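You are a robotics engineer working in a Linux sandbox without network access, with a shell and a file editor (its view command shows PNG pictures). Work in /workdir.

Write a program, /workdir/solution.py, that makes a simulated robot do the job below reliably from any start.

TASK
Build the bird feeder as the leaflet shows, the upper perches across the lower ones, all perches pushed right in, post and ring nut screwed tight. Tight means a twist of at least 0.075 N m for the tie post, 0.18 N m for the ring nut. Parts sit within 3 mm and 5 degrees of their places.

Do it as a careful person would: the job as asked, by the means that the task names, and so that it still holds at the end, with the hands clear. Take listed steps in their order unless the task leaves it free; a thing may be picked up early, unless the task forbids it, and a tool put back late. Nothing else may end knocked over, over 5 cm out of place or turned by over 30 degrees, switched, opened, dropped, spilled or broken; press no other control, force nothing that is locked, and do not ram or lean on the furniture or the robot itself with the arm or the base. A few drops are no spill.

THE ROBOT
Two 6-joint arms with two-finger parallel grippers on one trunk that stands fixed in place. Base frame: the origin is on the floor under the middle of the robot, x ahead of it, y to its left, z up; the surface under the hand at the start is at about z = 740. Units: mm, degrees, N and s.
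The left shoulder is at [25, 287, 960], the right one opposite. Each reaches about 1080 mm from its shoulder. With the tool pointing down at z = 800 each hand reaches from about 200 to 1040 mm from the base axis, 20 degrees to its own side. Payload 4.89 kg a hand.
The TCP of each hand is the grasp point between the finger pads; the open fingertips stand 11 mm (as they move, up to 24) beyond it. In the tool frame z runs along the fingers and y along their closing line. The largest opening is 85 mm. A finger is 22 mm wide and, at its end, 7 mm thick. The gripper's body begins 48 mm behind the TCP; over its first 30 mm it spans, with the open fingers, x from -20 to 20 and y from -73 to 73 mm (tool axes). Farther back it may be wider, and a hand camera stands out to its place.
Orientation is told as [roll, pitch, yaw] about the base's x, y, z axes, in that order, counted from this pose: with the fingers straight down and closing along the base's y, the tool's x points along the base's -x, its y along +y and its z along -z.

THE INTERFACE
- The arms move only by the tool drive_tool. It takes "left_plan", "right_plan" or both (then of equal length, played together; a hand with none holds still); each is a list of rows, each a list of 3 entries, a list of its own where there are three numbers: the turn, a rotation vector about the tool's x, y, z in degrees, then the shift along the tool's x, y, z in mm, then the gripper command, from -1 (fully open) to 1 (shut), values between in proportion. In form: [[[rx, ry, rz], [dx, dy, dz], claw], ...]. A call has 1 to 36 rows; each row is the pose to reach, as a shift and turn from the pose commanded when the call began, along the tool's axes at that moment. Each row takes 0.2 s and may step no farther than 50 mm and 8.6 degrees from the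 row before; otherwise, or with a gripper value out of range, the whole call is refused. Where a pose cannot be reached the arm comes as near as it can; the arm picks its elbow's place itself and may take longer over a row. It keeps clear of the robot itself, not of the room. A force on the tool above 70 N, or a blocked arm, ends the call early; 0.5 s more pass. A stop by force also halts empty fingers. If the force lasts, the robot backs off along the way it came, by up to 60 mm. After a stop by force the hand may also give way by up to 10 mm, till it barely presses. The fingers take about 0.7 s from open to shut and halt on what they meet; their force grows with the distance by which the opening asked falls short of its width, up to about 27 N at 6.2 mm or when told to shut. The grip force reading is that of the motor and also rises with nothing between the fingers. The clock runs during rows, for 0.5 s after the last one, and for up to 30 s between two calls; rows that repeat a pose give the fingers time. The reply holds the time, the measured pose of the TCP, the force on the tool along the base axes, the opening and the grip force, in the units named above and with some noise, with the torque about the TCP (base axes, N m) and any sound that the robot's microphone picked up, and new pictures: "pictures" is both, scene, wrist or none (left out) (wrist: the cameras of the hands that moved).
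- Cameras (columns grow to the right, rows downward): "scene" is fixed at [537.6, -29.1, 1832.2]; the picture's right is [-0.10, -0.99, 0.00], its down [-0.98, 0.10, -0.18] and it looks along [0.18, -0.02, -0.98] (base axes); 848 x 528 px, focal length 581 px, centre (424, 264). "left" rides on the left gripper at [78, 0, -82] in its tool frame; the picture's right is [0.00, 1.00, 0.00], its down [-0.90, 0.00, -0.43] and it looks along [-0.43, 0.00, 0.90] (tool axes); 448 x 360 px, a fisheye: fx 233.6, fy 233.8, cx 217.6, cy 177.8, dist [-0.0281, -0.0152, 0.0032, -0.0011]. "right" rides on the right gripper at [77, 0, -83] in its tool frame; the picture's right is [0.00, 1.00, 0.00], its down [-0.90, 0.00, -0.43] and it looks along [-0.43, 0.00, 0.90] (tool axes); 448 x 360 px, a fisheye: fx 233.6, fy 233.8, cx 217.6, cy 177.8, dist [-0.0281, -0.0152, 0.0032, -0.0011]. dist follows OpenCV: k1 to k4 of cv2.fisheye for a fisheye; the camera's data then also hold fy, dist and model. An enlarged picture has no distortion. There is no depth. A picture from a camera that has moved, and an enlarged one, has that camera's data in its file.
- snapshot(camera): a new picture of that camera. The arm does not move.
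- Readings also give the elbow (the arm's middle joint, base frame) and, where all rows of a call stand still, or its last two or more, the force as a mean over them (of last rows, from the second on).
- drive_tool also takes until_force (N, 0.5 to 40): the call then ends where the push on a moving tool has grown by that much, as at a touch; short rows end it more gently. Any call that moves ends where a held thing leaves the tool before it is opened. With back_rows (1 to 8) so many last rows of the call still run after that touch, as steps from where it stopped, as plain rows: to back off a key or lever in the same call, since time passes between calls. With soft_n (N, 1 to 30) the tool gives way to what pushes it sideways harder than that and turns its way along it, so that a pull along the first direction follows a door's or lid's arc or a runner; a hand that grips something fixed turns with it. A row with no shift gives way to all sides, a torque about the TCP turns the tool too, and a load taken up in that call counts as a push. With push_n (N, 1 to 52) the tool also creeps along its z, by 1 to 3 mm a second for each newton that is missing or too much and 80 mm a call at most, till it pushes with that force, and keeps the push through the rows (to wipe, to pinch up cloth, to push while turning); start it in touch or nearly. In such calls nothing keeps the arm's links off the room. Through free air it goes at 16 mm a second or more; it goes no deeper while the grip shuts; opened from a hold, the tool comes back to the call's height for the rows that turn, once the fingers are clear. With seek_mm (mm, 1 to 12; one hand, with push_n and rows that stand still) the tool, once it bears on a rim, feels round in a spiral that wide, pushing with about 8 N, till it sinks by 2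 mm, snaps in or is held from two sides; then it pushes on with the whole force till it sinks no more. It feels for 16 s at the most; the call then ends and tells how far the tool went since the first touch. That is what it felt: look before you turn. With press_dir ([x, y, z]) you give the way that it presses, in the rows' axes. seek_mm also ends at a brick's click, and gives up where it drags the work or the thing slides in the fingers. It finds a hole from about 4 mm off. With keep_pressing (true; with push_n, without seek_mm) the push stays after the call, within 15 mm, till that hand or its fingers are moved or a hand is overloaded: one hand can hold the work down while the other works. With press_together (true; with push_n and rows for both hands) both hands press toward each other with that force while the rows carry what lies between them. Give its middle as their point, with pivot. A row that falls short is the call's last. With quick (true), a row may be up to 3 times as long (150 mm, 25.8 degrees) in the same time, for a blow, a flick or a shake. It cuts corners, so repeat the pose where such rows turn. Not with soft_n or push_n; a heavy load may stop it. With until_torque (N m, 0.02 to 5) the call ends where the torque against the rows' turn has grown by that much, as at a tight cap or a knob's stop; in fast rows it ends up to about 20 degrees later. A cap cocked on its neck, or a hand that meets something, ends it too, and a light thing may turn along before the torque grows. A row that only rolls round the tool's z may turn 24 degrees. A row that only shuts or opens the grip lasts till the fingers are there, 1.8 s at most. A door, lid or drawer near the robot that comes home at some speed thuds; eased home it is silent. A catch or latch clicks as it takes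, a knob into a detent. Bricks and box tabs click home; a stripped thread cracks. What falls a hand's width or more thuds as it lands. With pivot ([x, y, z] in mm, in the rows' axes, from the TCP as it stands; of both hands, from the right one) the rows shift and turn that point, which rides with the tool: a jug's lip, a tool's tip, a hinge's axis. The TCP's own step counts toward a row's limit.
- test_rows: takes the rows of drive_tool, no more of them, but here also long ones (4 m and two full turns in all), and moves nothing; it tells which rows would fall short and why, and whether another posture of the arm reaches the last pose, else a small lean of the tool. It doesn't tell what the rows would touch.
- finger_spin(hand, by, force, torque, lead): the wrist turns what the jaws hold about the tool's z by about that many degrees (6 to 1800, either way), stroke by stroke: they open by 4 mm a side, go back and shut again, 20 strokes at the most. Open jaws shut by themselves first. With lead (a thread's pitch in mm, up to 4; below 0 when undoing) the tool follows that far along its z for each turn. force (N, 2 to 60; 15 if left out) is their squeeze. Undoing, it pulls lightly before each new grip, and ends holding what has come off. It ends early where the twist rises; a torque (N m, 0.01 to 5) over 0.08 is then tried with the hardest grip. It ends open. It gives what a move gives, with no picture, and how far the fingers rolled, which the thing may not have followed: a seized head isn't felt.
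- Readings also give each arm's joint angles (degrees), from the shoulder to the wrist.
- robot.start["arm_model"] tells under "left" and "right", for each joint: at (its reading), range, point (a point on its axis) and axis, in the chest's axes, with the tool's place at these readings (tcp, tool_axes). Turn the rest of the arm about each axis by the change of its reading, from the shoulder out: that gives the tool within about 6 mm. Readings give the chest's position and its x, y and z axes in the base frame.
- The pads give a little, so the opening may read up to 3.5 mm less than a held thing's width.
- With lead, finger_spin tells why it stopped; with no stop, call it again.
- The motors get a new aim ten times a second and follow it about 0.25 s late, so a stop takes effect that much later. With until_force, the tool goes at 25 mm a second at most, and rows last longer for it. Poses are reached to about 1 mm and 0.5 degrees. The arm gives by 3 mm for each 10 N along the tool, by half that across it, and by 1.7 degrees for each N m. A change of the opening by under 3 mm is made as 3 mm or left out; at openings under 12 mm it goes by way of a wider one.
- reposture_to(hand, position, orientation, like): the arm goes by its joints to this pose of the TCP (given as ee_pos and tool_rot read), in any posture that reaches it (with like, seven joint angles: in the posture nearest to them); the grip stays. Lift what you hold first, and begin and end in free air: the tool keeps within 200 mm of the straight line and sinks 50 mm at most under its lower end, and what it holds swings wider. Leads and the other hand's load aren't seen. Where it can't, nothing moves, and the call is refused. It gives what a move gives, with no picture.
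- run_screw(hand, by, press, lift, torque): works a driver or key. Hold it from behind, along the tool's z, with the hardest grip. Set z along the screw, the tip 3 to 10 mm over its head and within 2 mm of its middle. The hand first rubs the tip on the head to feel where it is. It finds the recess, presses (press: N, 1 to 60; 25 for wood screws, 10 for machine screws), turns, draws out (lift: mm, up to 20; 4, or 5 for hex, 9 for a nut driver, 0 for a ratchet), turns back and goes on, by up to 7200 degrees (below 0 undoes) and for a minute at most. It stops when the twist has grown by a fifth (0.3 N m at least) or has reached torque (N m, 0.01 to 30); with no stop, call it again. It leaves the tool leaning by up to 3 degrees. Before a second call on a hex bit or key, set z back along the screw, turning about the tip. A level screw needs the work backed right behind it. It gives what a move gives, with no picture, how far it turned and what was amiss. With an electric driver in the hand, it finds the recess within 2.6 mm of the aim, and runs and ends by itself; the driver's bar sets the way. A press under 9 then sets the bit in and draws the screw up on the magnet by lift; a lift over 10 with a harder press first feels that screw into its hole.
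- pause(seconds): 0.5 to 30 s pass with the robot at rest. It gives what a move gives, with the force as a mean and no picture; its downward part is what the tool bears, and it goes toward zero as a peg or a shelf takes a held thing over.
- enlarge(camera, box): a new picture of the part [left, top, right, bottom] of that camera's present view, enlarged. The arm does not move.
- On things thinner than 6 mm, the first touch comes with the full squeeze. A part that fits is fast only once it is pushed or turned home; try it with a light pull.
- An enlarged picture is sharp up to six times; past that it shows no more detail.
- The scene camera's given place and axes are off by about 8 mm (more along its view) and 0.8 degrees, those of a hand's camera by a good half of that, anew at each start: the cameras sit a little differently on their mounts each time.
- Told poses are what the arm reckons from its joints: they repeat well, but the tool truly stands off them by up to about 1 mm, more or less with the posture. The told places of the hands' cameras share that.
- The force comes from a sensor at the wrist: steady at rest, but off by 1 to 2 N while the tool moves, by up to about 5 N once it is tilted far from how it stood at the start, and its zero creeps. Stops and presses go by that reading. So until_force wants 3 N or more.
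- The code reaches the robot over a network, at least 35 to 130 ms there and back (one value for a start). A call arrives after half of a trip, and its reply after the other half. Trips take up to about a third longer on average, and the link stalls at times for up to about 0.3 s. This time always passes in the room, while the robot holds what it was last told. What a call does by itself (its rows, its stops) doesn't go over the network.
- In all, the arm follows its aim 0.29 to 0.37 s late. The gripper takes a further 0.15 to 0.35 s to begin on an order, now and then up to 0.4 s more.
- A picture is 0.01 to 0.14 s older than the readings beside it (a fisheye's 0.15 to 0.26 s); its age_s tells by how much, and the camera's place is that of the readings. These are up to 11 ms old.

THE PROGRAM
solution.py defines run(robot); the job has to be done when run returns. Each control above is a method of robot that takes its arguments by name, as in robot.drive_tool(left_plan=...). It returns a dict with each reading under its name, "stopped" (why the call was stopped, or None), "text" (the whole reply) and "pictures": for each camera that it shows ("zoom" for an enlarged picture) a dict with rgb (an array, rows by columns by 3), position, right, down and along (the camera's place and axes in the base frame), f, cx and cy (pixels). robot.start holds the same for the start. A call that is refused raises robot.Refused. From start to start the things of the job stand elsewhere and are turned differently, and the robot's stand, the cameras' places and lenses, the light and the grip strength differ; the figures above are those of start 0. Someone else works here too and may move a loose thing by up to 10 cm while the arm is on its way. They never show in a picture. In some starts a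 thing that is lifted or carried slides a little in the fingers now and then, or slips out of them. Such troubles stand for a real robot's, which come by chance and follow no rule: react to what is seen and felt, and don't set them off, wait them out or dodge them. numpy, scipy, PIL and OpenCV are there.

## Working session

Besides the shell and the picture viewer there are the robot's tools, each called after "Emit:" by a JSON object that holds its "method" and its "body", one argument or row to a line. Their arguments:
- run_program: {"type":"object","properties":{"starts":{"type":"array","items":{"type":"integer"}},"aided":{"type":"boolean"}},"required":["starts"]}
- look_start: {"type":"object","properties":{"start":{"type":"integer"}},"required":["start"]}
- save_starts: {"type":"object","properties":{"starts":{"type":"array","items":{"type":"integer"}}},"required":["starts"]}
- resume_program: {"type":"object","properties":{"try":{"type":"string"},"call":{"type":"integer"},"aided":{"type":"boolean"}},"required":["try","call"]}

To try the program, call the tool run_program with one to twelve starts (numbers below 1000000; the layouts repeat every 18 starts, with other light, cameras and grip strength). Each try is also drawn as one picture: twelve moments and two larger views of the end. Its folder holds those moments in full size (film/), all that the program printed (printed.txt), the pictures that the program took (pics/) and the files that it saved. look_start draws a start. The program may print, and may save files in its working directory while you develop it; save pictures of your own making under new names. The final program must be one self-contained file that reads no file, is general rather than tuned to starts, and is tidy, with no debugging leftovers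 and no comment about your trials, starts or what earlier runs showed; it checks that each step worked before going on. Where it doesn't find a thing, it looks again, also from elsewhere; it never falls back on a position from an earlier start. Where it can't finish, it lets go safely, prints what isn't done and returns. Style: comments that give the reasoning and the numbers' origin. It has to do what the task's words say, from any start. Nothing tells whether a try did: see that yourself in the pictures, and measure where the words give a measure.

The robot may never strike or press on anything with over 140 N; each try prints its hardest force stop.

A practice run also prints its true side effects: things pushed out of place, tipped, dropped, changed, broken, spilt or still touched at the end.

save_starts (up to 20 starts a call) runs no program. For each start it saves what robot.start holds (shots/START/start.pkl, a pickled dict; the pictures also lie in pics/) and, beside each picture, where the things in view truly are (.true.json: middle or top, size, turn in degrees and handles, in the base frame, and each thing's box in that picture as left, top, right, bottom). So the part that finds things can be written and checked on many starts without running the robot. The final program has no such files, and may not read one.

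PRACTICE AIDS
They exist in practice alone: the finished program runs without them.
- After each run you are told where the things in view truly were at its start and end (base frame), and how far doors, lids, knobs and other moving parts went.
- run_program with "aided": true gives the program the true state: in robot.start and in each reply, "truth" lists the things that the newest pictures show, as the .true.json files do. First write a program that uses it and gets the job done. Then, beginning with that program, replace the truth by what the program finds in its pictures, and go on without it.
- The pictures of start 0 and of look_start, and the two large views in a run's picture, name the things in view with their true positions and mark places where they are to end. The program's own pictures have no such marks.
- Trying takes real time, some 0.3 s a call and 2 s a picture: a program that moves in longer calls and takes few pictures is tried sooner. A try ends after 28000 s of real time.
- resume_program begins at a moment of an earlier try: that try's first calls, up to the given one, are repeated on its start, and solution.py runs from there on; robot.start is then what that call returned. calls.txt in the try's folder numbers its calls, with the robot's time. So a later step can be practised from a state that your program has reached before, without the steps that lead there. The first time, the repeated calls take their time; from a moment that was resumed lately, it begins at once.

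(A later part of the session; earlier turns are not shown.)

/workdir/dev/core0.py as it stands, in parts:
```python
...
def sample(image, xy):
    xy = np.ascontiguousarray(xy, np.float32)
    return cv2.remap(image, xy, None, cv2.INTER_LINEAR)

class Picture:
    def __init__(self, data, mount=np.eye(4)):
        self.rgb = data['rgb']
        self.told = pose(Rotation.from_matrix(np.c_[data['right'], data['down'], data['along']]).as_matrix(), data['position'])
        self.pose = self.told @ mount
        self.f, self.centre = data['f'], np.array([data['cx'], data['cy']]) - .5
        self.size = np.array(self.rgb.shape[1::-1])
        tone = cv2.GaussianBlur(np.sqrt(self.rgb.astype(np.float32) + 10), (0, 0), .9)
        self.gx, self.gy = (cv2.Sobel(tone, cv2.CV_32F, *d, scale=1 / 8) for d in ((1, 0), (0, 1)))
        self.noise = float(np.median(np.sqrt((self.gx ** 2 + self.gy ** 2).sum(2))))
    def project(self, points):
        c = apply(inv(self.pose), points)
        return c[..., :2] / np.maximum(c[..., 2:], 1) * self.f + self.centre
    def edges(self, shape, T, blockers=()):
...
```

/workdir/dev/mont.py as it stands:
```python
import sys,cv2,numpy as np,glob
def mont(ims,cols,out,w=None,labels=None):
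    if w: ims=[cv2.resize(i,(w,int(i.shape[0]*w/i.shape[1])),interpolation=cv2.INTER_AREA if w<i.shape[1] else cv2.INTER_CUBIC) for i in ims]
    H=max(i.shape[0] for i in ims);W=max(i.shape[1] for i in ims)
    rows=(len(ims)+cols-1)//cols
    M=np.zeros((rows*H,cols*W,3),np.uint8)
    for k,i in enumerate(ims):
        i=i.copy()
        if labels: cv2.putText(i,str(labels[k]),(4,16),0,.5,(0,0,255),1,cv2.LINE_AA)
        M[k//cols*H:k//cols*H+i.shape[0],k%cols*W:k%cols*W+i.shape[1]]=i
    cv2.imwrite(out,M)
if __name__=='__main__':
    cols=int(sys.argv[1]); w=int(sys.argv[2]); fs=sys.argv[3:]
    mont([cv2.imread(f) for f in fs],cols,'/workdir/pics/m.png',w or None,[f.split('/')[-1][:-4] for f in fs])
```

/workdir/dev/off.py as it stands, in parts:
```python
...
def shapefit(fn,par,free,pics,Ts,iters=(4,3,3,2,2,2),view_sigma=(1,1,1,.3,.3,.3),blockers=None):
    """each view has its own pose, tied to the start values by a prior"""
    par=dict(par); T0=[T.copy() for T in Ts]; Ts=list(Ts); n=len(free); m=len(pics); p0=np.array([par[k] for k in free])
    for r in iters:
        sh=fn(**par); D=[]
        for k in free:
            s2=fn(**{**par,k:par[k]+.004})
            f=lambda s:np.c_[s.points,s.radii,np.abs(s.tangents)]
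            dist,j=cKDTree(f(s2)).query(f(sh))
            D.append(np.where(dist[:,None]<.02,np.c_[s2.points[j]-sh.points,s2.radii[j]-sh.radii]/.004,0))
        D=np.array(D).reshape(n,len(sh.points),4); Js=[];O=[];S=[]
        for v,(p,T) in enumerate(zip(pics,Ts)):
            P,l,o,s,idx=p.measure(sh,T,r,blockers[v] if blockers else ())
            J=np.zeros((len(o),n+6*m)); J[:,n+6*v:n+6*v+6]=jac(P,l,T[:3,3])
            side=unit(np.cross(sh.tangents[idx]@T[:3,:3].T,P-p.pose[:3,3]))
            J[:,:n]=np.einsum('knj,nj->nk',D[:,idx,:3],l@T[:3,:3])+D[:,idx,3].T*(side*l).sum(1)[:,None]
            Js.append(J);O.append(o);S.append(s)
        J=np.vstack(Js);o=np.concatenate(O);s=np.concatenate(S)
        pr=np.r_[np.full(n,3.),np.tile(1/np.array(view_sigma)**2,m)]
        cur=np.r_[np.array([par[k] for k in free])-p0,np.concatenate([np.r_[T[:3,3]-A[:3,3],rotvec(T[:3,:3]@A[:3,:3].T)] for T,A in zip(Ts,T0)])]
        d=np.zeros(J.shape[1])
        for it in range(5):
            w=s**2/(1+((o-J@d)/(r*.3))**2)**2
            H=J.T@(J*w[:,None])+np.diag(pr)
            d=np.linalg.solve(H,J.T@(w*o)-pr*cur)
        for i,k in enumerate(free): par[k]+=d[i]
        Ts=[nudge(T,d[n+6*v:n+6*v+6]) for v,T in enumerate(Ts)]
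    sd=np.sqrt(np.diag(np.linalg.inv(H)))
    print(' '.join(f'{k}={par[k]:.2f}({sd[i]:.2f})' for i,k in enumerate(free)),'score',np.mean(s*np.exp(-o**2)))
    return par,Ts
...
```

View /workdir/pics/m.png

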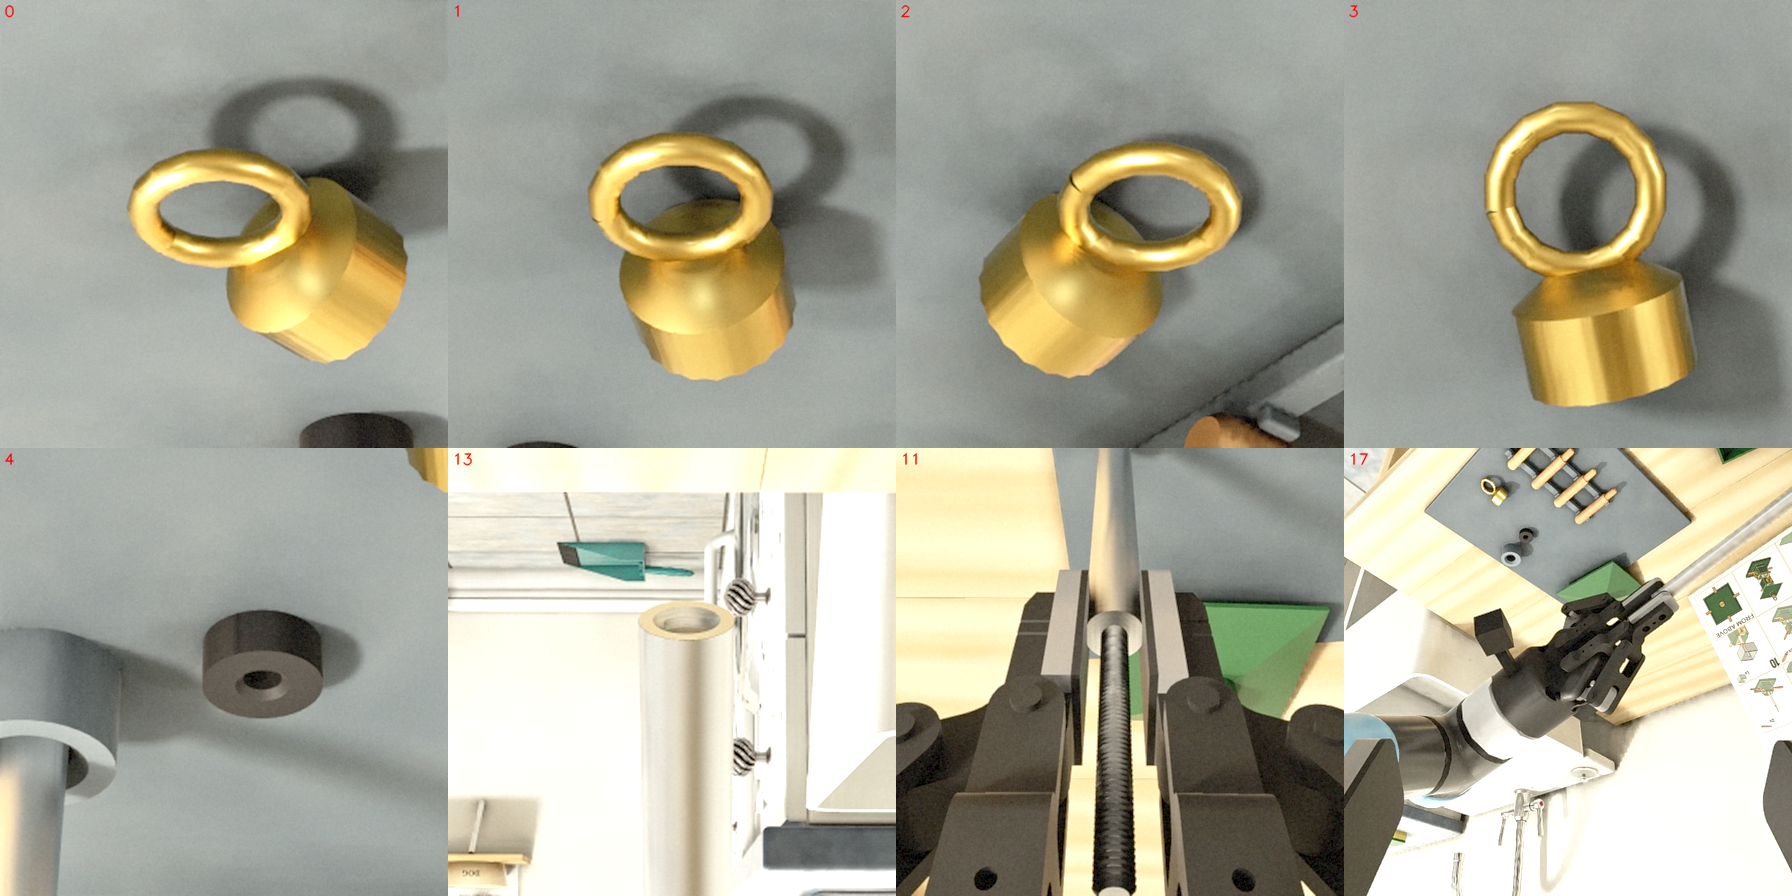

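```bash
cd /workdir/dev; cat > o5.py <<'E'
from off import *
ims=[]
for n in range(18):
    d=pickle.load(open(f'../data/scene{n}.pkl','rb')); p=Picture(d['full'])
    xs=np.arange(1350,400,-3.);ys=np.arange(800,-800,-3.)
    G=np.stack(np.broadcast_arrays(xs[:,None],ys[None],740),-1)
    im=sample(p.rgb,p.project(G))[:,:,::-1].copy()
    for y in range(-700,800,100): cv2.line(im,((800-y)//3,0),((800-y)//3,8 if y else 20),(0,0,255))
    for x in range(500,1400,100): cv2.line(im,(0,(1350-x)//3),(8 if x!=1000 else 20,(1350-x)//3),(0,0,255))
    ims.append(im)
mont(ims,4,'../pics/m.png',None,range(18))
E
python3 o5.py
```

```text
(no output)
```

View /workdir/pics/m.png

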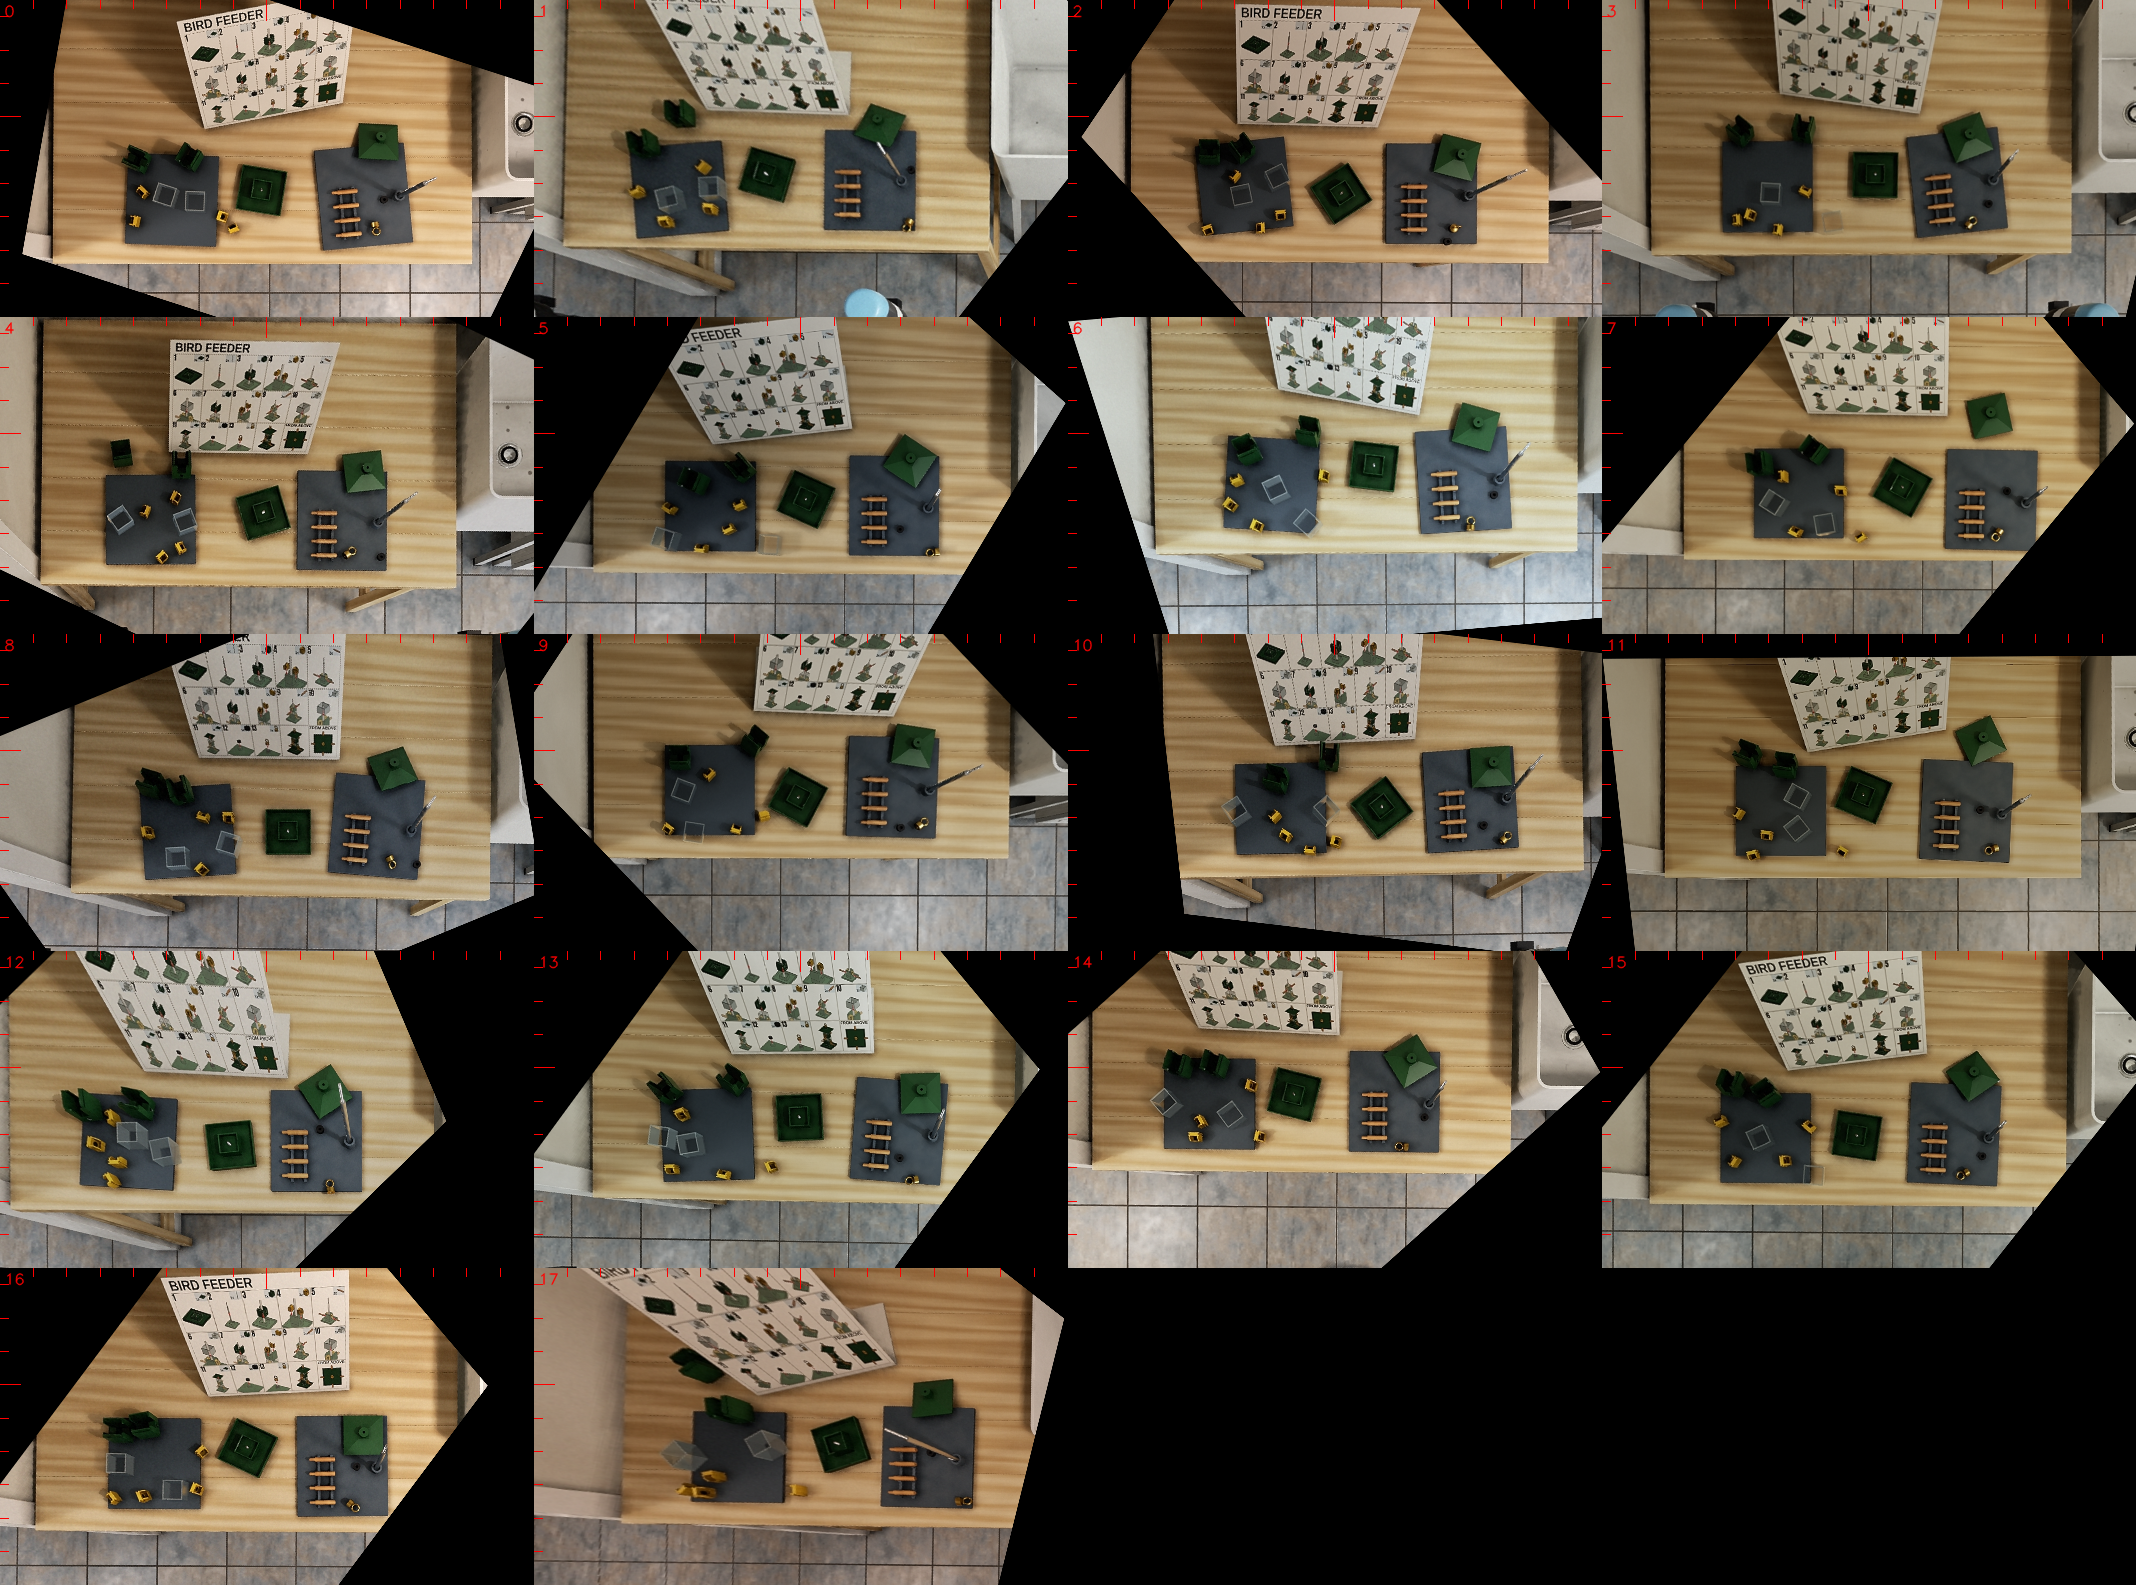

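```bash
cd /workdir/src; cat > a_geom.py <<'E'
import itertools
from functools import cached_property

import cv2
import numpy as np
from scipy.spatial import ConvexHull, cKDTree
from scipy.spatial.transform import Rotation

# ------------------------------------------------------------------ geometry
# Poses are 4x4 matrices; lengths are in mm and angles in degrees throughout.

X, Y, Z = np.eye(3)
norm = np.linalg.norm


def rot(vector):
    return cv2.Rodrigues(np.radians(np.asarray(vector, float)))[0]


def pose(R=np.eye(3), p=(0, 0, 0)):
    T = np.eye(4)
    T[:3, :3], T[:3, 3] = R, p
    return T


def turn(vector):
    return pose(rot(vector))


def shift(vector):
    return pose(p=vector)


def motion(d):
    """The pose that six numbers stand for: a shift, then a rotation vector."""
    return pose(rot(d[3:]), d[:3])


def six(T):
    return np.r_[T[:3, 3], Rotation.from_matrix(T[:3, :3]).as_rotvec(degrees=True)]


def inv(T):
    return pose(T[:3, :3].T, -T[:3, :3].T @ T[:3, 3])


def about(frame, T):
    """The motion T, given in the axes of frame, as a motion in the axes that frame is given in."""
    return frame @ T @ inv(frame)


def apply(T, points):
    return np.asarray(points, float) @ T[:3, :3].T + T[:3, 3]


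def unit(v):
    return v / np.maximum(norm(v, axis=-1, keepdims=True), 1e-9)


def angle(a, b):
    return float(np.degrees(np.arccos(np.clip(unit(a) @ unit(b), -1, 1))))


def block(xs, ys, zs):
    return np.array(list(itertools.product(xs, ys, zs)), float)


def prism(outline, axis, ends):
    return np.array([np.insert(np.array(p, float), axis, end) for p in outline for end in ends])


def mirrored(solids, axis):
    return solids + [s * (1 - 2 * np.eye(3)[axis]) for s in solids]


def four_sides(solids):
    return [s @ rot(Z * a).T for a in (0, 90, 180, 270) for s in solids]


def circle(centre, axis, radius, n):
    """n points of a circle, and its direction at each."""
    u = np.roll(axis, 1)
    v = np.cross(axis, u)
    a = (np.arange(n)[:, None] + .5) * 2 * np.pi / n
    return centre + radius * (np.cos(a) * u + np.sin(a) * v), np.cos(a) * v - np.sin(a) * u


class Shape:
    """A union of convex solids, with points along every line that a camera can see on it.

    solids: corner lists. turned: (axis, [(height, radius), ...]) profiles of round bodies.
    circles: (centre, axis, radius) of hole rims. hoop: (centre, axis, radius, wire radius).
    step: spacing of the line points. clear: the far edges show through.
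    """

    def __init__(self, solids=(), turned=(), circles=(), hoop=None, step=1.5, clear=False):
        self.solids, self.clear = list(solids), clear
        circles, lines = list(circles), []

        def add(points, directions, radius=0.0):
            # With a radius, the points lie on an axis and what shows is the outline beside it.
            for r in {radius, -radius}:
                lines.append(np.c_[points, np.broadcast_to(directions, points.shape), np.full(len(points), r)])

        for axis, profile in turned:
            circles += [(axis * h, axis, r) for h, r in profile]
            for (h0, r0), (h1, r1) in zip(profile, profile[1:]):
                if h1 > h0:
                    self.solids.append(np.vstack([circle(axis * h, axis, r, 16)[0] for h, r in ((h0, r0), (h1, r1))]))
                if r0 == r1:
                    add(np.linspace(h0, h1, int((h1 - h0) / step) + 3)[1:-1, None] * axis, axis, r0)
        for centre, axis, radius in circles:
            add(*circle(centre, axis, radius, max(16, int(6.3 * radius / step))))
        if hoop:
            centre, axis, radius, wire = hoop
            points, directions = circle(centre, axis, radius, 48)
            add(points, directions, wire)
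            for k in range(0, 48, 6):
                self.solids.append(np.vstack([p + .9 * wire * np.array([axis, -axis, unit(p - centre), unit(centre - p)])
                                              for p in points[[k - 6, k - 3, k]]]))
        planes = [ConvexHull(s).equations for s in self.solids]
        self.faces = [p[np.unique(p.round(4), axis=0, return_index=True)[1]] for p in planes]
        self.planes = np.vstack(self.faces)
        self.first = np.cumsum([0] + [len(f) for f in self.faces[:-1]])
        for corners, faces in zip(solids, self.faces):
            for points, direction in self._creases(corners, faces, step):
                add(points, direction)
        lines = np.vstack(lines)
        key = np.c_[lines[:, :3], np.abs(lines[:, 3:6]), lines[:, 6]].round(1)
        lines = lines[np.sort(np.unique(key, axis=0, return_index=True)[1])]
        self.points, self.directions, self.radii = lines[:, :3], lines[:, 3:6], lines[:, 6]
        self.corners = np.vstack(self.solids)
        self.middle = (self.corners.min(0) + self.corners.max(0)) / 2
        self.radius = norm(self.corners - self.middle, axis=1).max()

    def _creases(self, corners, faces, step):
        """The edges of one solid, less the stretches that are buried in a neighbour or flush with it."""
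        on = np.abs(corners @ faces[:, :3].T + faces[:, 3]) < 2e-3
        a = np.radians(np.arange(7, 360, 15))[:, None]
        for i, j in itertools.combinations(range(len(corners)), 2):
            along = corners[j] - corners[i]
            if (on[i] & on[j]).sum() >= 2 and norm(along) > step:
                n = round(norm(along) / step)
                points = corners[i] + (np.arange(n)[:, None] + .5) / n * along
                u = faces[on[i] & on[j]][0, :3]
                probes = points[:, None] + .1 * (np.cos(a) * u + np.sin(a) * np.cross(unit(along), u))
                inside = (self.distance(probes.reshape(-1, 3)) < 0).reshape(n, -1).mean(1)
                yield points[(inside != .5) & (inside < .95)], unit(along)

    @cached_property
    def skin(self):
        """Points all over the surface, for clearance checks; closer together than a finger is thick."""
        gap = 3 if self.radius < 60 else 5
        found = [self.corners, self.points[self.radii == 0]]
        for corners, faces in zip(self.solids, self.faces):
            for plane in faces:
                flat = corners[np.abs(corners @ plane[:3] + plane[3]) < 2e-3]
                u = unit(flat[1] - flat[0])
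                axes = np.array([u, np.cross(plane[:3], u)])
                spans = [np.linspace(c.min(), c.max(), int(np.ptp(c) / gap) + 2) for c in axes @ flat.T]
                points = np.array(list(itertools.product(*spans))) @ axes - plane[3] * plane[:3]
                found.append(points[(points @ faces[:, :3].T + faces[:, 3]).max(1) < 2e-3])
        points = np.vstack(found)
        points = points[self.distance(points) > -.2]
        return points[np.unique(np.round(points / gap * 1.5), axis=0, return_index=True)[1]]

    def distance(self, points):
        return np.maximum.reduceat(points @ self.planes[:, :3].T + self.planes[:, 3], self.first, axis=1).min(1)

    def hides(self, points, eye):
        """Which of the points' lines of sight pass through the shape (shrunk a hair, to spare its own edges)."""
        normals = self.planes[:, :3].T.astype(np.float32)
        depth = points.astype(np.float32) @ normals + (self.planes[:, 3] + .12).astype(np.float32)
        slope = (eye - points).astype(np.float32) @ normals + np.float32(1e-9)
        t = -depth / slope
        enter = np.maximum.reduceat(np.where(slope < 0, t, 0), self.first, axis=1)
        leave = np.minimum.reduceat(np.where(slope > 0, t, 1), self.first, axis=1)
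        return (np.maximum(enter, 0) < np.minimum(leave, 1)).any(1)

    def outline(self, eye, every=1):
        """The line points that show from the eye, with the lines' directions and the points' numbers."""
        numbers = np.arange(0, len(self.points), every)
        points, directions = self.points[numbers], self.directions[numbers]
        points = points + self.radii[numbers, None] * unit(np.cross(directions, points - eye))
        seen = slice(None) if self.clear else ~self.hides(points, eye)
        return points[seen], directions[seen], numbers[seen]


E
cat > c_vision.py <<'E'
# -------------------------------------------------------------------- vision
# A part is located by laying the lines of its shape onto the edges in a picture.

def sample(image, xy):
    return cv2.remap(image, np.ascontiguousarray(xy, np.float32), None, cv2.INTER_LINEAR)


class Picture:
    """A picture without distortion, with its camera's pose (x right, y down, z along the view)."""

    def __init__(self, rgb, camera, f, centre):
        self.rgb, self.camera, self.f, self.centre = rgb, camera, f, np.asarray(centre, float)
        self.eye = camera[:3, 3]
        self.size = np.array(rgb.shape[1::-1])
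        self.votes = {}

    @staticmethod
    def told(data):
        axes = Rotation.from_matrix(np.c_[data["right"], data["down"], data["along"]]).as_matrix()
        return Picture(data["rgb"], pose(axes, data["position"]), data["f"], [data["cx"] - .5, data["cy"] - .5])

    def seen_from(self, camera):
        return Picture(self.rgb, camera, self.f, self.centre)

    def project(self, points):
        p = apply(inv(self.camera), points)
        return p[..., :2] / np.maximum(p[..., 2:], 1) * self.f + self.centre

    def scale(self, point):
        """Pixels per mm at a point."""
        return self.f / max(apply(inv(self.camera), point)[2], 1)

    def at_height(self, xy, z):
        ray = np.r_[(np.asarray(xy) - self.centre) / self.f, 1] @ self.camera[:3, :3].T
        return self.eye + ray * (z - self.eye[2]) / ray[2]

    def around(self, point, radius):
        """The cut-out that shows what is within radius of a point."""
        middle, half = np.clip(self.project(point), 0, self.size), radius * self.scale(point) + 8
        (left, top), (right, bottom) = np.clip([middle - half, middle + half], 0, self.size).astype(int)
        return Picture(self.rgb[top:bottom, left:right], self.camera, self.f, self.centre - [left, top])

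    def shrunk(self, times):
        rgb = cv2.resize(self.rgb, None, fx=1 / times, fy=1 / times, interpolation=cv2.INTER_AREA)
        return Picture(rgb, self.camera, self.f / times, (self.centre + .5) / times - .5)

    def silhouette(self, shape, T, margin=0):
        mask = np.zeros(self.rgb.shape[:2], np.uint8)
        width = round(2 * margin * self.scale(T[:3, 3]))
        for corners in shape.solids:
            hull = cv2.convexHull(self.project(apply(T, corners)).round().astype(np.int32))
            cv2.fillConvexPoly(mask, hull, 1)
            if width:
                cv2.polylines(mask, [hull], True, 1, width)
        return mask > 0

    @cached_property
    def slopes(self):
        """Colour gradients, and their usual size. The root makes the grain equal in light and shade."""
        tone = cv2.GaussianBlur(np.sqrt(self.rgb.astype(np.float32) + 10), (0, 0), .9)
        gx, gy = (cv2.Sobel(tone, cv2.CV_32F, *d, scale=1 / 8) for d in ((1, 0), (0, 1)))
        return gx, gy, float(np.median(np.sqrt((gx ** 2 + gy ** 2).sum(2)))) + .005

    def lines(self, shape, T, blockers=(), every=1):
        """The shape's line points that show: place, pixel, direction across the line, pixels per mm of shift."""
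        points, directions, numbers = shape.outline(apply(inv(T), self.eye), every)
        points = apply(T, points)
        xy = self.project(points)
        normals = np.cross(directions @ T[:3, :3].T, unit(points - self.eye))
        keep = (xy > 3).all(1) & (xy < self.size - 4).all(1) & (norm(normals, axis=1) > .25)
        for other, at in blockers:
            keep[keep] = ~other.hides(apply(inv(at), points[keep]), apply(inv(at), self.eye))
        points, normals = points[keep], normals[keep]
        across = normals @ self.camera[:3, :2]
        length = norm(across, axis=1, keepdims=True)
        lever = normals / length * self.f / ((points - self.eye) @ self.camera[:3, 2:3])
        return points, xy[keep], across / length, lever, numbers[keep]

    def edges_near(self, xy, across, reach):
        """Offset and strength (0 to 1) of the best edge within reach pixels of each line point."""
        steps = np.arange(-reach - 1, reach + 2)
        track = xy[:, None] + steps[:, None] * across[:, None]
        along = (across[:, ::-1] * [1, -1])[:, None]
        gx, gy = (sum(sample(g, track + k * along) for k in (-2, 0, 2)) / 3 for g in self.slopes[:2])
        nx, ny = across.T[:, :, None, None]
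        power = norm(gx * nx + gy * ny, axis=2)
        clean = np.maximum(power - norm(gx * ny - gy * nx, axis=2) - self.slopes[2], 0)[:, 1:-1]
        before, here, after = power[:, :-2], power[:, 1:-1], power[:, 2:]
        peak = (here >= before) & (here > after)
        offset = steps[1:-1] + peak * .5 * (before - after) / np.minimum(before - 2 * here + after, -1e-6)
        strength = peak * clean / (clean + 3 * self.slopes[2])
        best = np.arange(len(xy)), np.argmax(strength * np.exp(-(offset / reach) ** 2), axis=1)
        return offset[best], strength[best]

    def edge_cells(self, cell):
        """Edge strength in eight directions, pooled over cells; less its local mean, so clutter does not count."""
        if cell not in self.votes:
            gx, gy, grain = self.slopes
            xx, xy, yy = ((a * b).sum(2) for a, b in ((gx, gx), (gx, gy), (gy, gy)))
            maps = []
            for a in np.arange(8) * np.pi / 8:
                c, s = float(np.cos(a)), float(np.sin(a))
                power = np.maximum(c * c * xx + 2 * c * s * xy + s * s * yy, 0)
                clean = np.maximum(np.sqrt(power) - 1.5 * np.sqrt(np.maximum(xx + yy - power, 0)) - grain, 0)
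                clean = cv2.dilate(cv2.blur(clean / (clean + 3 * grain), (3, 3)), np.ones((cell | 1, cell | 1)))
                pooled = cv2.blur(clean, (cell, cell))[cell // 2::cell, cell // 2::cell]
                maps.append(pooled - .7 * cv2.blur(pooled, (9, 9)))
            self.votes[cell] = np.array(maps)
        return self.votes[cell]

    def search(self, shape, poses, radius, spread, blockers=()):
        """Slides each pose over the picture by up to radius; (vote, pose) at its best place, best first.

        spread (3x3) weighs the shifts in space that would give the same shift in the picture.
        """
        middle = apply(poses[0], shape.middle)
        cell = max(2, round(min(shape.radius / 22, 2) * self.scale(middle)))
        n = int(radius * self.scale(middle) / cell) + 1
        padded = np.pad(self.edge_cells(cell), ((0, 0), (n, n), (n, n)))
        windows = np.lib.stride_tricks.sliding_window_view(padded, (2 * n + 1, 2 * n + 1), (1, 2))
        J = (self.project(middle + np.eye(3)) - self.project(middle)).T
        to_space = spread @ J.T @ np.linalg.inv(J @ spread @ J.T)
        found = []
        for T in poses:
            _, xy, across, _, _ = self.lines(shape, T, blockers, every=len(shape.points) // 450 + 1)
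            if len(xy) >= 10:
                direction = np.round(np.arctan2(across[:, 1], across[:, 0]) / np.pi * 8).astype(int) % 8
                u, v = np.minimum((xy + .5) // cell, np.array(windows.shape[2:0:-1]) - 1).astype(int).T
                votes = windows[direction, v, u].sum(0) / (len(xy) + 10)
                dv, du = np.unravel_index(votes.argmax(), votes.shape)
                found.append((float(votes.max()), shift(to_space @ (np.array([du, dv]) - n) * cell) @ T))
        return sorted(found, key=lambda f: -f[0])


class Fit:
    """A shape's pose in a picture, refined from start by least squares on its edges.

    What is known beforehand: the pose is near expected, within sigma (three shifts, three turns) about frame.
    score is the share of the shape's lines that lie on a clear edge; weight is the fit's information matrix.
    """

    def __init__(self, picture, shape, start, expected, frame, sigma, blockers=(), reaches=(8, 6, 4, 3, 2, 2)):
        self.pose, self.score, self.merit, self.count = start, 0.0, -1.0, 0
        prior = np.diag(1 / np.square(sigma))
        for reach in reaches:
            points, xy, across, lever, _ = picture.lines(shape, self.pose, blockers)
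            if len(xy) < 20:
                return
            offset, strength = picture.edges_near(xy, across, reach)
            off = six(inv(frame) @ self.pose @ inv(expected) @ frame)
            here = frame @ shift(off[:3])
            lever = lever @ frame[:3, :3]
            J = np.c_[lever, np.radians(np.cross(apply(inv(here), points), lever))]
            step = np.zeros(6)
            for _ in range(4):
                # Neighbouring points share their errors, so each counts for less than its half pixel of scatter.
                w = .4 * strength / (1 + ((offset - J @ step) / (.3 * reach)) ** 2) ** 2
                self.weight = J.T @ (J * w[:, None])
                step = np.linalg.solve(self.weight + prior, J.T @ (w * offset) - prior @ off)
            self.pose = about(here, motion(step)) @ self.pose
        self.count = len(xy)
        self.score = float(np.sum(strength * np.exp(-(offset - J @ step) ** 2)) / (len(xy) + 10))
        self.merit = self.score - .004 * float(off @ prior @ off)


def locate(picture, shape, expected, frame, sigma, blockers=(), tries=24, keep=4):
    """The best Fit near an expected pose. It starts from many poses, as parallel edges can trap a single start."""
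    sigma = np.asarray(sigma, float)
    draws = np.random.default_rng(0).uniform(-1.6, 1.6, (tries, 6)) * sigma
    draws[0] = 0
    spread = frame[:3, :3] @ np.diag(sigma[:3] ** 2) @ frame[:3, :3].T
    found = picture.search(shape, [about(frame, motion(d)) @ expected for d in draws], 3.5 * sigma[:3].max(), spread, blockers)
    starts = [expected] + [T for _, T in found[:keep]]
    return max((Fit(picture, shape, T, expected, frame, sigma, blockers) for T in starts), key=lambda fit: fit.merit)


E
cat > ../dev/lab.py <<'E'
"""offline helpers on top of the real sources"""
import sys,pickle,inspect,glob,json,time,os
sys.path.insert(0,'/workdir/dev')
from mont import mont
for _f in sorted(glob.glob('/workdir/src/[a-y]_*.py')): exec(compile(open(_f).read(),_f,'exec'))
np.set_printoptions(precision=2,suppress=True,linewidth=200)
def draw(p,items,scale=2,g=.6):
    im=((p.rgb[:,:,::-1]/255.)**g*255).astype(np.uint8)
    im=cv2.resize(im,None,fx=scale,fy=scale,interpolation=cv2.INTER_CUBIC if scale>1 else cv2.INTER_AREA)
    for k,(sh,T,*bl) in enumerate(items):
        for x,y in p.lines(sh,T,*bl)[1]:
            cv2.circle(im,(int(((x+.5)*scale-.5)*16),int(((y+.5)*scale-.5)*16)),12,[(0,0,255),(255,0,255),(255,255,0)][k%3],-1,cv2.LINE_AA,4)
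    return im
def defaults(fn): return {k:float(v.default) for k,v in inspect.signature(fn).parameters.items()}
def shapefit(fn,par,free,pics,Ts,iters=(4,3,3,2,2,2),view_sigma=(.5,.5,.5,.3,.3,.3),blockers=None):
    par=dict(par); T0=[T.copy() for T in Ts]; Ts=list(Ts); n=len(free); m=len(pics); p0=np.array([par[k] for k in free])
    for r in iters:
        sh=fn(**par); D=[]
        for k in free:
            s2=fn(**{**par,k:par[k]+.004})
            f=lambda s:np.c_[s.points,s.radii,np.abs(s.directions)]
            dist,j=cKDTree(f(s2)).query(f(sh))
            D.append(np.where(dist[:,None]<.02,np.c_[s2.points[j]-sh.points,s2.radii[j]-sh.radii]/.004,0))
        D=np.array(D).reshape(n,len(sh.points),4); Js=[];O=[];S=[]
        for v,(p,T) in enumerate(zip(pics,Ts)):
            P,xy,ac,l,idx=p.lines(sh,T,blockers[v] if blockers else ()); o,s=p.edges_near(xy,ac,r)
            J=np.zeros((len(o),n+6*m)); J[:,n+6*v:n+6*v+6]=np.c_[l,np.radians(np.cross(P-T[:3,3],l))]
            side=unit(np.cross(sh.directions[idx]@T[:3,:3].T,P-p.eye))
            J[:,:n]=np.einsum('knj,nj->nk',D[:,idx,:3],l@T[:3,:3])+D[:,idx,3].T*(side*l).sum(1)[:,None]
            Js.append(J);O.append(o);S.append(s)
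        J=np.vstack(Js);o=np.concatenate(O);s=np.concatenate(S)
        pr=np.r_[np.full(n,1.),np.tile(1/np.array(view_sigma)**2,m)]
        cur=np.r_[np.array([par[k] for k in free])-p0,np.concatenate([np.r_[T[:3,3]-A[:3,3],six(T@inv(A))[3:]] for T,A in zip(Ts,T0)])]
        d=np.zeros(J.shape[1])
        for it in range(5):
            w=s**2/(1+((o-J@d)/(r*.3))**2)**2
            H=J.T@(J*w[:,None])+np.diag(pr)
            # a common pose offset is free
            C=np.kron(np.ones((m,m))/m,np.diag(1/np.array(view_sigma)**2))*.995
            H[n:,n:]-=C; g=pr*cur; g[n:]-=C@cur[n:]
            d=np.linalg.solve(H,J.T@(w*o)-g)
        for i,k in enumerate(free): par[k]+=d[i]
        Ts=[about(shift(T[:3,3]),motion(d[n+6*v:n+6*v+6]))@T for v,T in enumerate(Ts)]
    sd=np.sqrt(np.diag(np.linalg.inv(H)))
    print(' '.join(f'{k}={par[k]:.2f}({sd[i]:.2f})' for i,k in enumerate(free)),'score',np.mean(s*np.exp(-o**2)))
    return par,Ts
M0={'left':motion(np.array([-2.65,7.33,3.43,-0.43,-0.38,-0.15])),'right':motion(np.array([-0.41,1.68,-3.71,0.03,-0.16,-0.18]))}
def logpics(run,ids):
    L=pickle.load(open(f'/workdir/runs/{run}/log.pkl','rb')); out=[]
    for i in ids:
        p=Picture.told(L[i]['pic']); out.append(p.seen_from(p.camera@M0[L[i]['cam']]))
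    return out
def truth(n): 
    T={}
    for c in ['scene','left','right']:
        for t in json.load(open(f'/workdir/shots/{n}/pics/000_{c}.true.json'))['things']: T.setdefault((t['name'],tuple(t['centre'])),t)
    return list(T.values())
def scene(n): return Picture.told(pickle.load(open(f'/workdir/data/scene{n}.pkl','rb'))['mosaic'])
E
cd ../dev; cat > o6.py <<'E'
from lab import *
def nut(r=11,h=13,h2=18,r2=4,R=9.5,w=2,cz=28):
    return Shape(turned=[(Z,[(0,r),(h,r),(h2,r2)])],hoop=(Z*cz,X,R,w),step=1.)
P=logpics('006_start0',[0,1,2,3]); sh=nut()
c=P[3].at_height([260,300],760); print(c)
poses=[shift(c)@turn(Z*a)@turn(Y*90)@turn(Z*b)@shift(-Z*10) for a in range(0,360,10) for b in (0,30,-30)]
f=P[3].search(sh,poses,12,np.diag([1,1,.01])); print([round(v,2) for v,_ in f[:5]])
T=locate(P[3],sh,f[0][1],shift(c),[2,2,1,8,8,5]).pose
Ts=[]
for p in P:
    F=locate(p,sh,T,shift(c),[1.5,1.5,.5,3,3,3]); print(F.score,six(F.pose)); Ts.append(F.pose)
par,Ts=shapefit(nut,defaults(nut),list(defaults(nut)),P,[Ts[3]]*4,iters=(16,12,10,8,6,4,3,3,2,2),view_sigma=(.2,.2,.2,.2,.2,.2))
print([six(T) for T in Ts])
ims=[draw(p,[(nut(**par),T)],1) for p,T in zip(P,Ts)]
def washer(r=11,h=9,i=5):
    return Shape(turned=[(Z,[(0,r),(h,r)])],circles=[(Z*h,Z,i)],step=1.)
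P=logpics('006_start0',[4,5]); T=shift([765,-360,749]); Ts=[locate(p,washer(),T,T,[2,2,.5,.3,.3,.3]).pose for p in P]
par,Ts=shapefit(washer,defaults(washer),['r','h','i'],P,Ts,iters=(6,4,3,2,2)); print([six(T) for T in Ts])
ims+=[draw(p,[(washer(**par),T)],1) for p,T in zip(P,Ts)]
def roof(h=58,z0=8,z1=10,t=16,z2=24,r=14,z3=36,i=3.5):
    return Shape([np.vstack([block((-h,h),(-h,h),(z0,z1)),block((-t,t),(-t,t),(z2,))])],turned=[(Z,[(z2,r),(z3,r)])],circles=[(Z*z3,Z,i)],step=2.)
P=logpics('005_start0',[62,63]); T=shift([940,-343,765])@turn(Z*176)@shift(-Z*18)
Ts=[locate(p,roof(),T,shift([940,-343,765]),[3,3,3,10,10,3],tries=80).pose for p in P]; print([six(T@turn(-Z*176)) for T in Ts])
par,Ts=shapefit(roof,defaults(roof),['z0','z1','t','z2','r','i'],P,Ts,iters=(6,4,3,2,2)); print([six(T@turn(-Z*176)) for T in Ts])
ims+=[draw(p,[(roof(**par),T)],1) for p,T in zip(P,Ts)]
mont(ims,4,'../pics/m.png')
E
time python3 o6.py
```

```text
[ 687.34 -330.14  760.  ]
[0.37, 0.32, 0.3, 0.29, 0.27]
0.24823870216662045 [ 700.74 -330.89  759.72  119.82   18.42 -129.38]
0.13379389090684443 [ 698.14 -328.09  758.32  116.47   17.49 -132.34]
0.18215547515641853 [ 699.89 -327.76  758.39  113.68   18.79 -130.01]
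0.25214560976696676 [ 697.77 -327.58  758.18  114.66   18.95 -131.75]
r=11.96(0.02) h=12.03(0.05) h2=18.86(0.08) r2=4.18(0.09) R=10.05(0.04) w=1.60(0.02) cz=26.76(0.08) score 0.3763370367215477
[array([ 697.42, -328.81,  761.03,  120.41,   15.14, -124.18]), array([ 697.57, -328.83,  761.19,  120.39,   15.13, -124.23]), array([ 697.63, -328.65,  761.21,  120.32,   15.06, -124.33]), array([ 697.57, -328.73,  761.12,  120.34,   15.22, -124.21])]
r=11.01(0.07) h=9.01(0.08) i=4.92(0.06) score 0.7220308942869919
[array([ 766.06, -358.99,  749.03,   -0.12,   -0.  ,    0.48]), array([ 766.29, -359.39,  749.4 ,   -0.14,   -0.18,    0.48])]
[array([ 939.64, -343.02,  743.01,   -0.49,   -1.24,   11.76]), array([ 941.13, -343.3 ,  742.81,   -0.33,   -2.25,   11.14])]
z0=8.70(0.20) z1=8.77(0.18) t=15.78(0.13) z2=24.32(0.23) r=13.79(0.09) i=3.40(0.11) score 0.45830974360582116
[array([ 938.03, -343.85,  744.25,    0.16,   -0.14,   12.8 ]), array([ 940.02, -343.47,  743.25,    0.58,   -0.55,   12.54])]
real	0m1.698s
user	0m1.744s
sys	0m0.100s
```

View /workdir/pics/m.png

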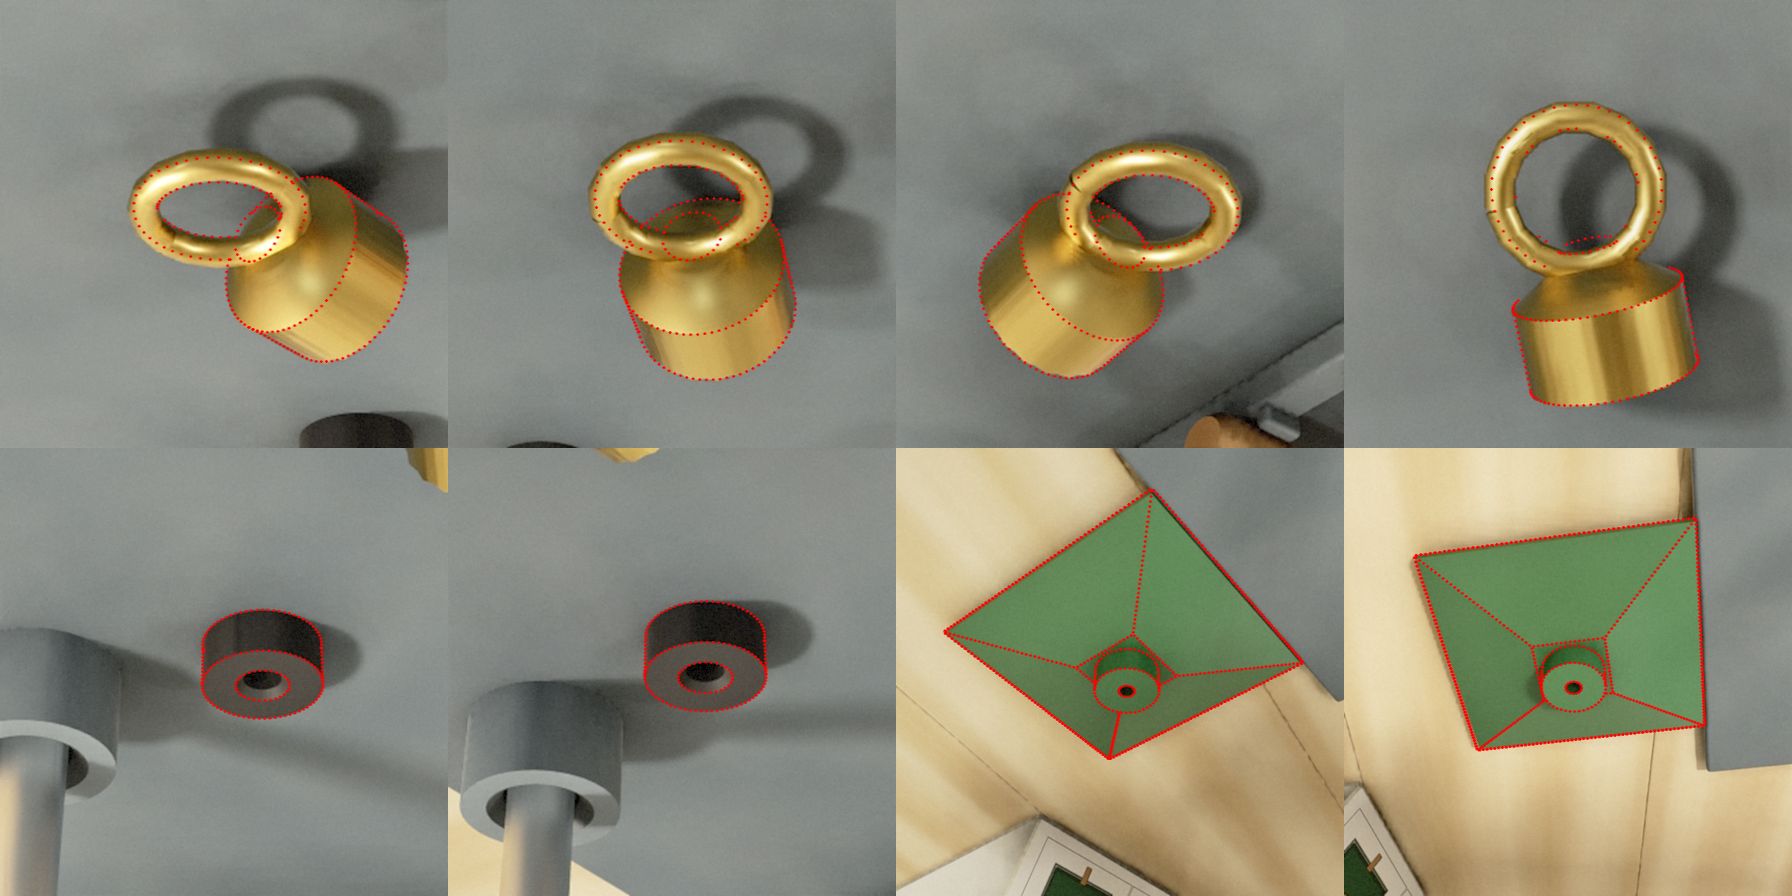

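```bash
cd /workdir/dev; cat > o7.py <<'E'
from lab import *
def holder(r=14.5,h=25,i=9):
    return Shape(turned=[(Z,[(0,r),(h,r)])],circles=[(Z*h,Z,i)],step=1.)
P=logpics('006_start0',[4,5]); T=shift([776,-401,749]); Ts=[locate(p,holder(),T,T,[2,2,.5,.3,.3,.3]).pose for p in P]
par,Ts=shapefit(holder,defaults(holder),['r','h','i'],P,Ts,iters=(14,12,10,6,4,3,2,2)); print([six(T) for T in Ts])
ims=[draw(p,[(holder(**par),T)],1) for p,T in zip(P[1:],Ts[1:])]
def rack(x1=-13,x2=27,w=4,L=75,h=7,ph=12,p0=6.5,p1=11):
    s=[]
    for x in (x1,x2):
        s.append(block((x-w,x+w),(-L,L),(0,h)))
        s+=[block((x-w,x+w),(y+k*p0,y+k*p1),(h,ph)) for y in (-63,-21,21,63) for k in (-1,1)]
    return Shape(s,step=1.5)
perch=Shape(turned=[(X,[(-37.5,2.8),(-36,4),(-20.7,4),(-20.7,6),(36,6),(37.5,4.7)])])
T=shift([724,-247,749])@turn(-Z*85)
P=logpics('005_start0',[39,40,41]); 
pe=[(perch,T@shift([0,y,13])) for y in (-63,-21,21,63)]
for p in P:
    print([six(inv(T)@locate(p,perch,A,A,[2,2,.5,.1,1,1]).pose) for _,A in pe[:2]])
par,Ts=shapefit(rack,defaults(rack),list(defaults(rack)),P,[T]*3,iters=(8,6,6,4,4,3,2,2),blockers=[pe]*3); print([six(T) for T in Ts])
ims+=[draw(p,[(rack(**par),T,pe)],1) for p,T in zip(P,Ts)]
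p=scene(12).around([733,-118,755],95); ims.append(draw(p,[],1))
p=scene(17).around([735,-328,755],95); ims.append(draw(p,[],1))
mont(ims,3,'../pics/m.png',600)
E
time python3 o7.py
```

```text
r=15.56(0.11) h=23.72(0.21) i=10.53(0.11) score 0.2681711411621857
[array([ 769.19, -400.99,  749.44,   -0.64,    0.7 ,   -0.18]), array([ 775.89, -401.77,  749.57,   -0.57,    0.66,   -0.19])]
[array([  0.04, -62.85,  13.04,  -0.  ,  -0.06,   0.36]), array([ -0.28, -20.72,  13.02,   0.  ,  -0.06,   0.33])]
[array([ -0.09, -62.83,  13.05,   0.  ,   0.06,   0.24]), array([ -0.3 , -20.67,  13.05,   0.  ,   0.06,   0.15])]
[array([ -0.28, -62.55,  13.09,   0.  ,  -0.23,   0.12]), array([ -0.53, -20.29,  13.07,   0.  ,  -0.15,   0.07])]
x1=-12.04(0.70) x2=26.09(0.70) w=4.00(0.02) L=77.89(0.14) h=0.42(0.18) ph=5.21(0.31) p0=6.02(0.06) p1=9.64(0.10) score 0.5669977448171156
[array([ 724.23, -248.07,  755.81,   -0.13,    0.37,  -84.62]), array([ 724.34, -248.05,  755.87,   -0.15,    0.35,  -84.68]), array([ 723.39, -247.89,  755.43,   -0.41,    0.36,  -84.7 ])]
real	0m3.771s
user	0m6.822s
sys	0m0.076s
```

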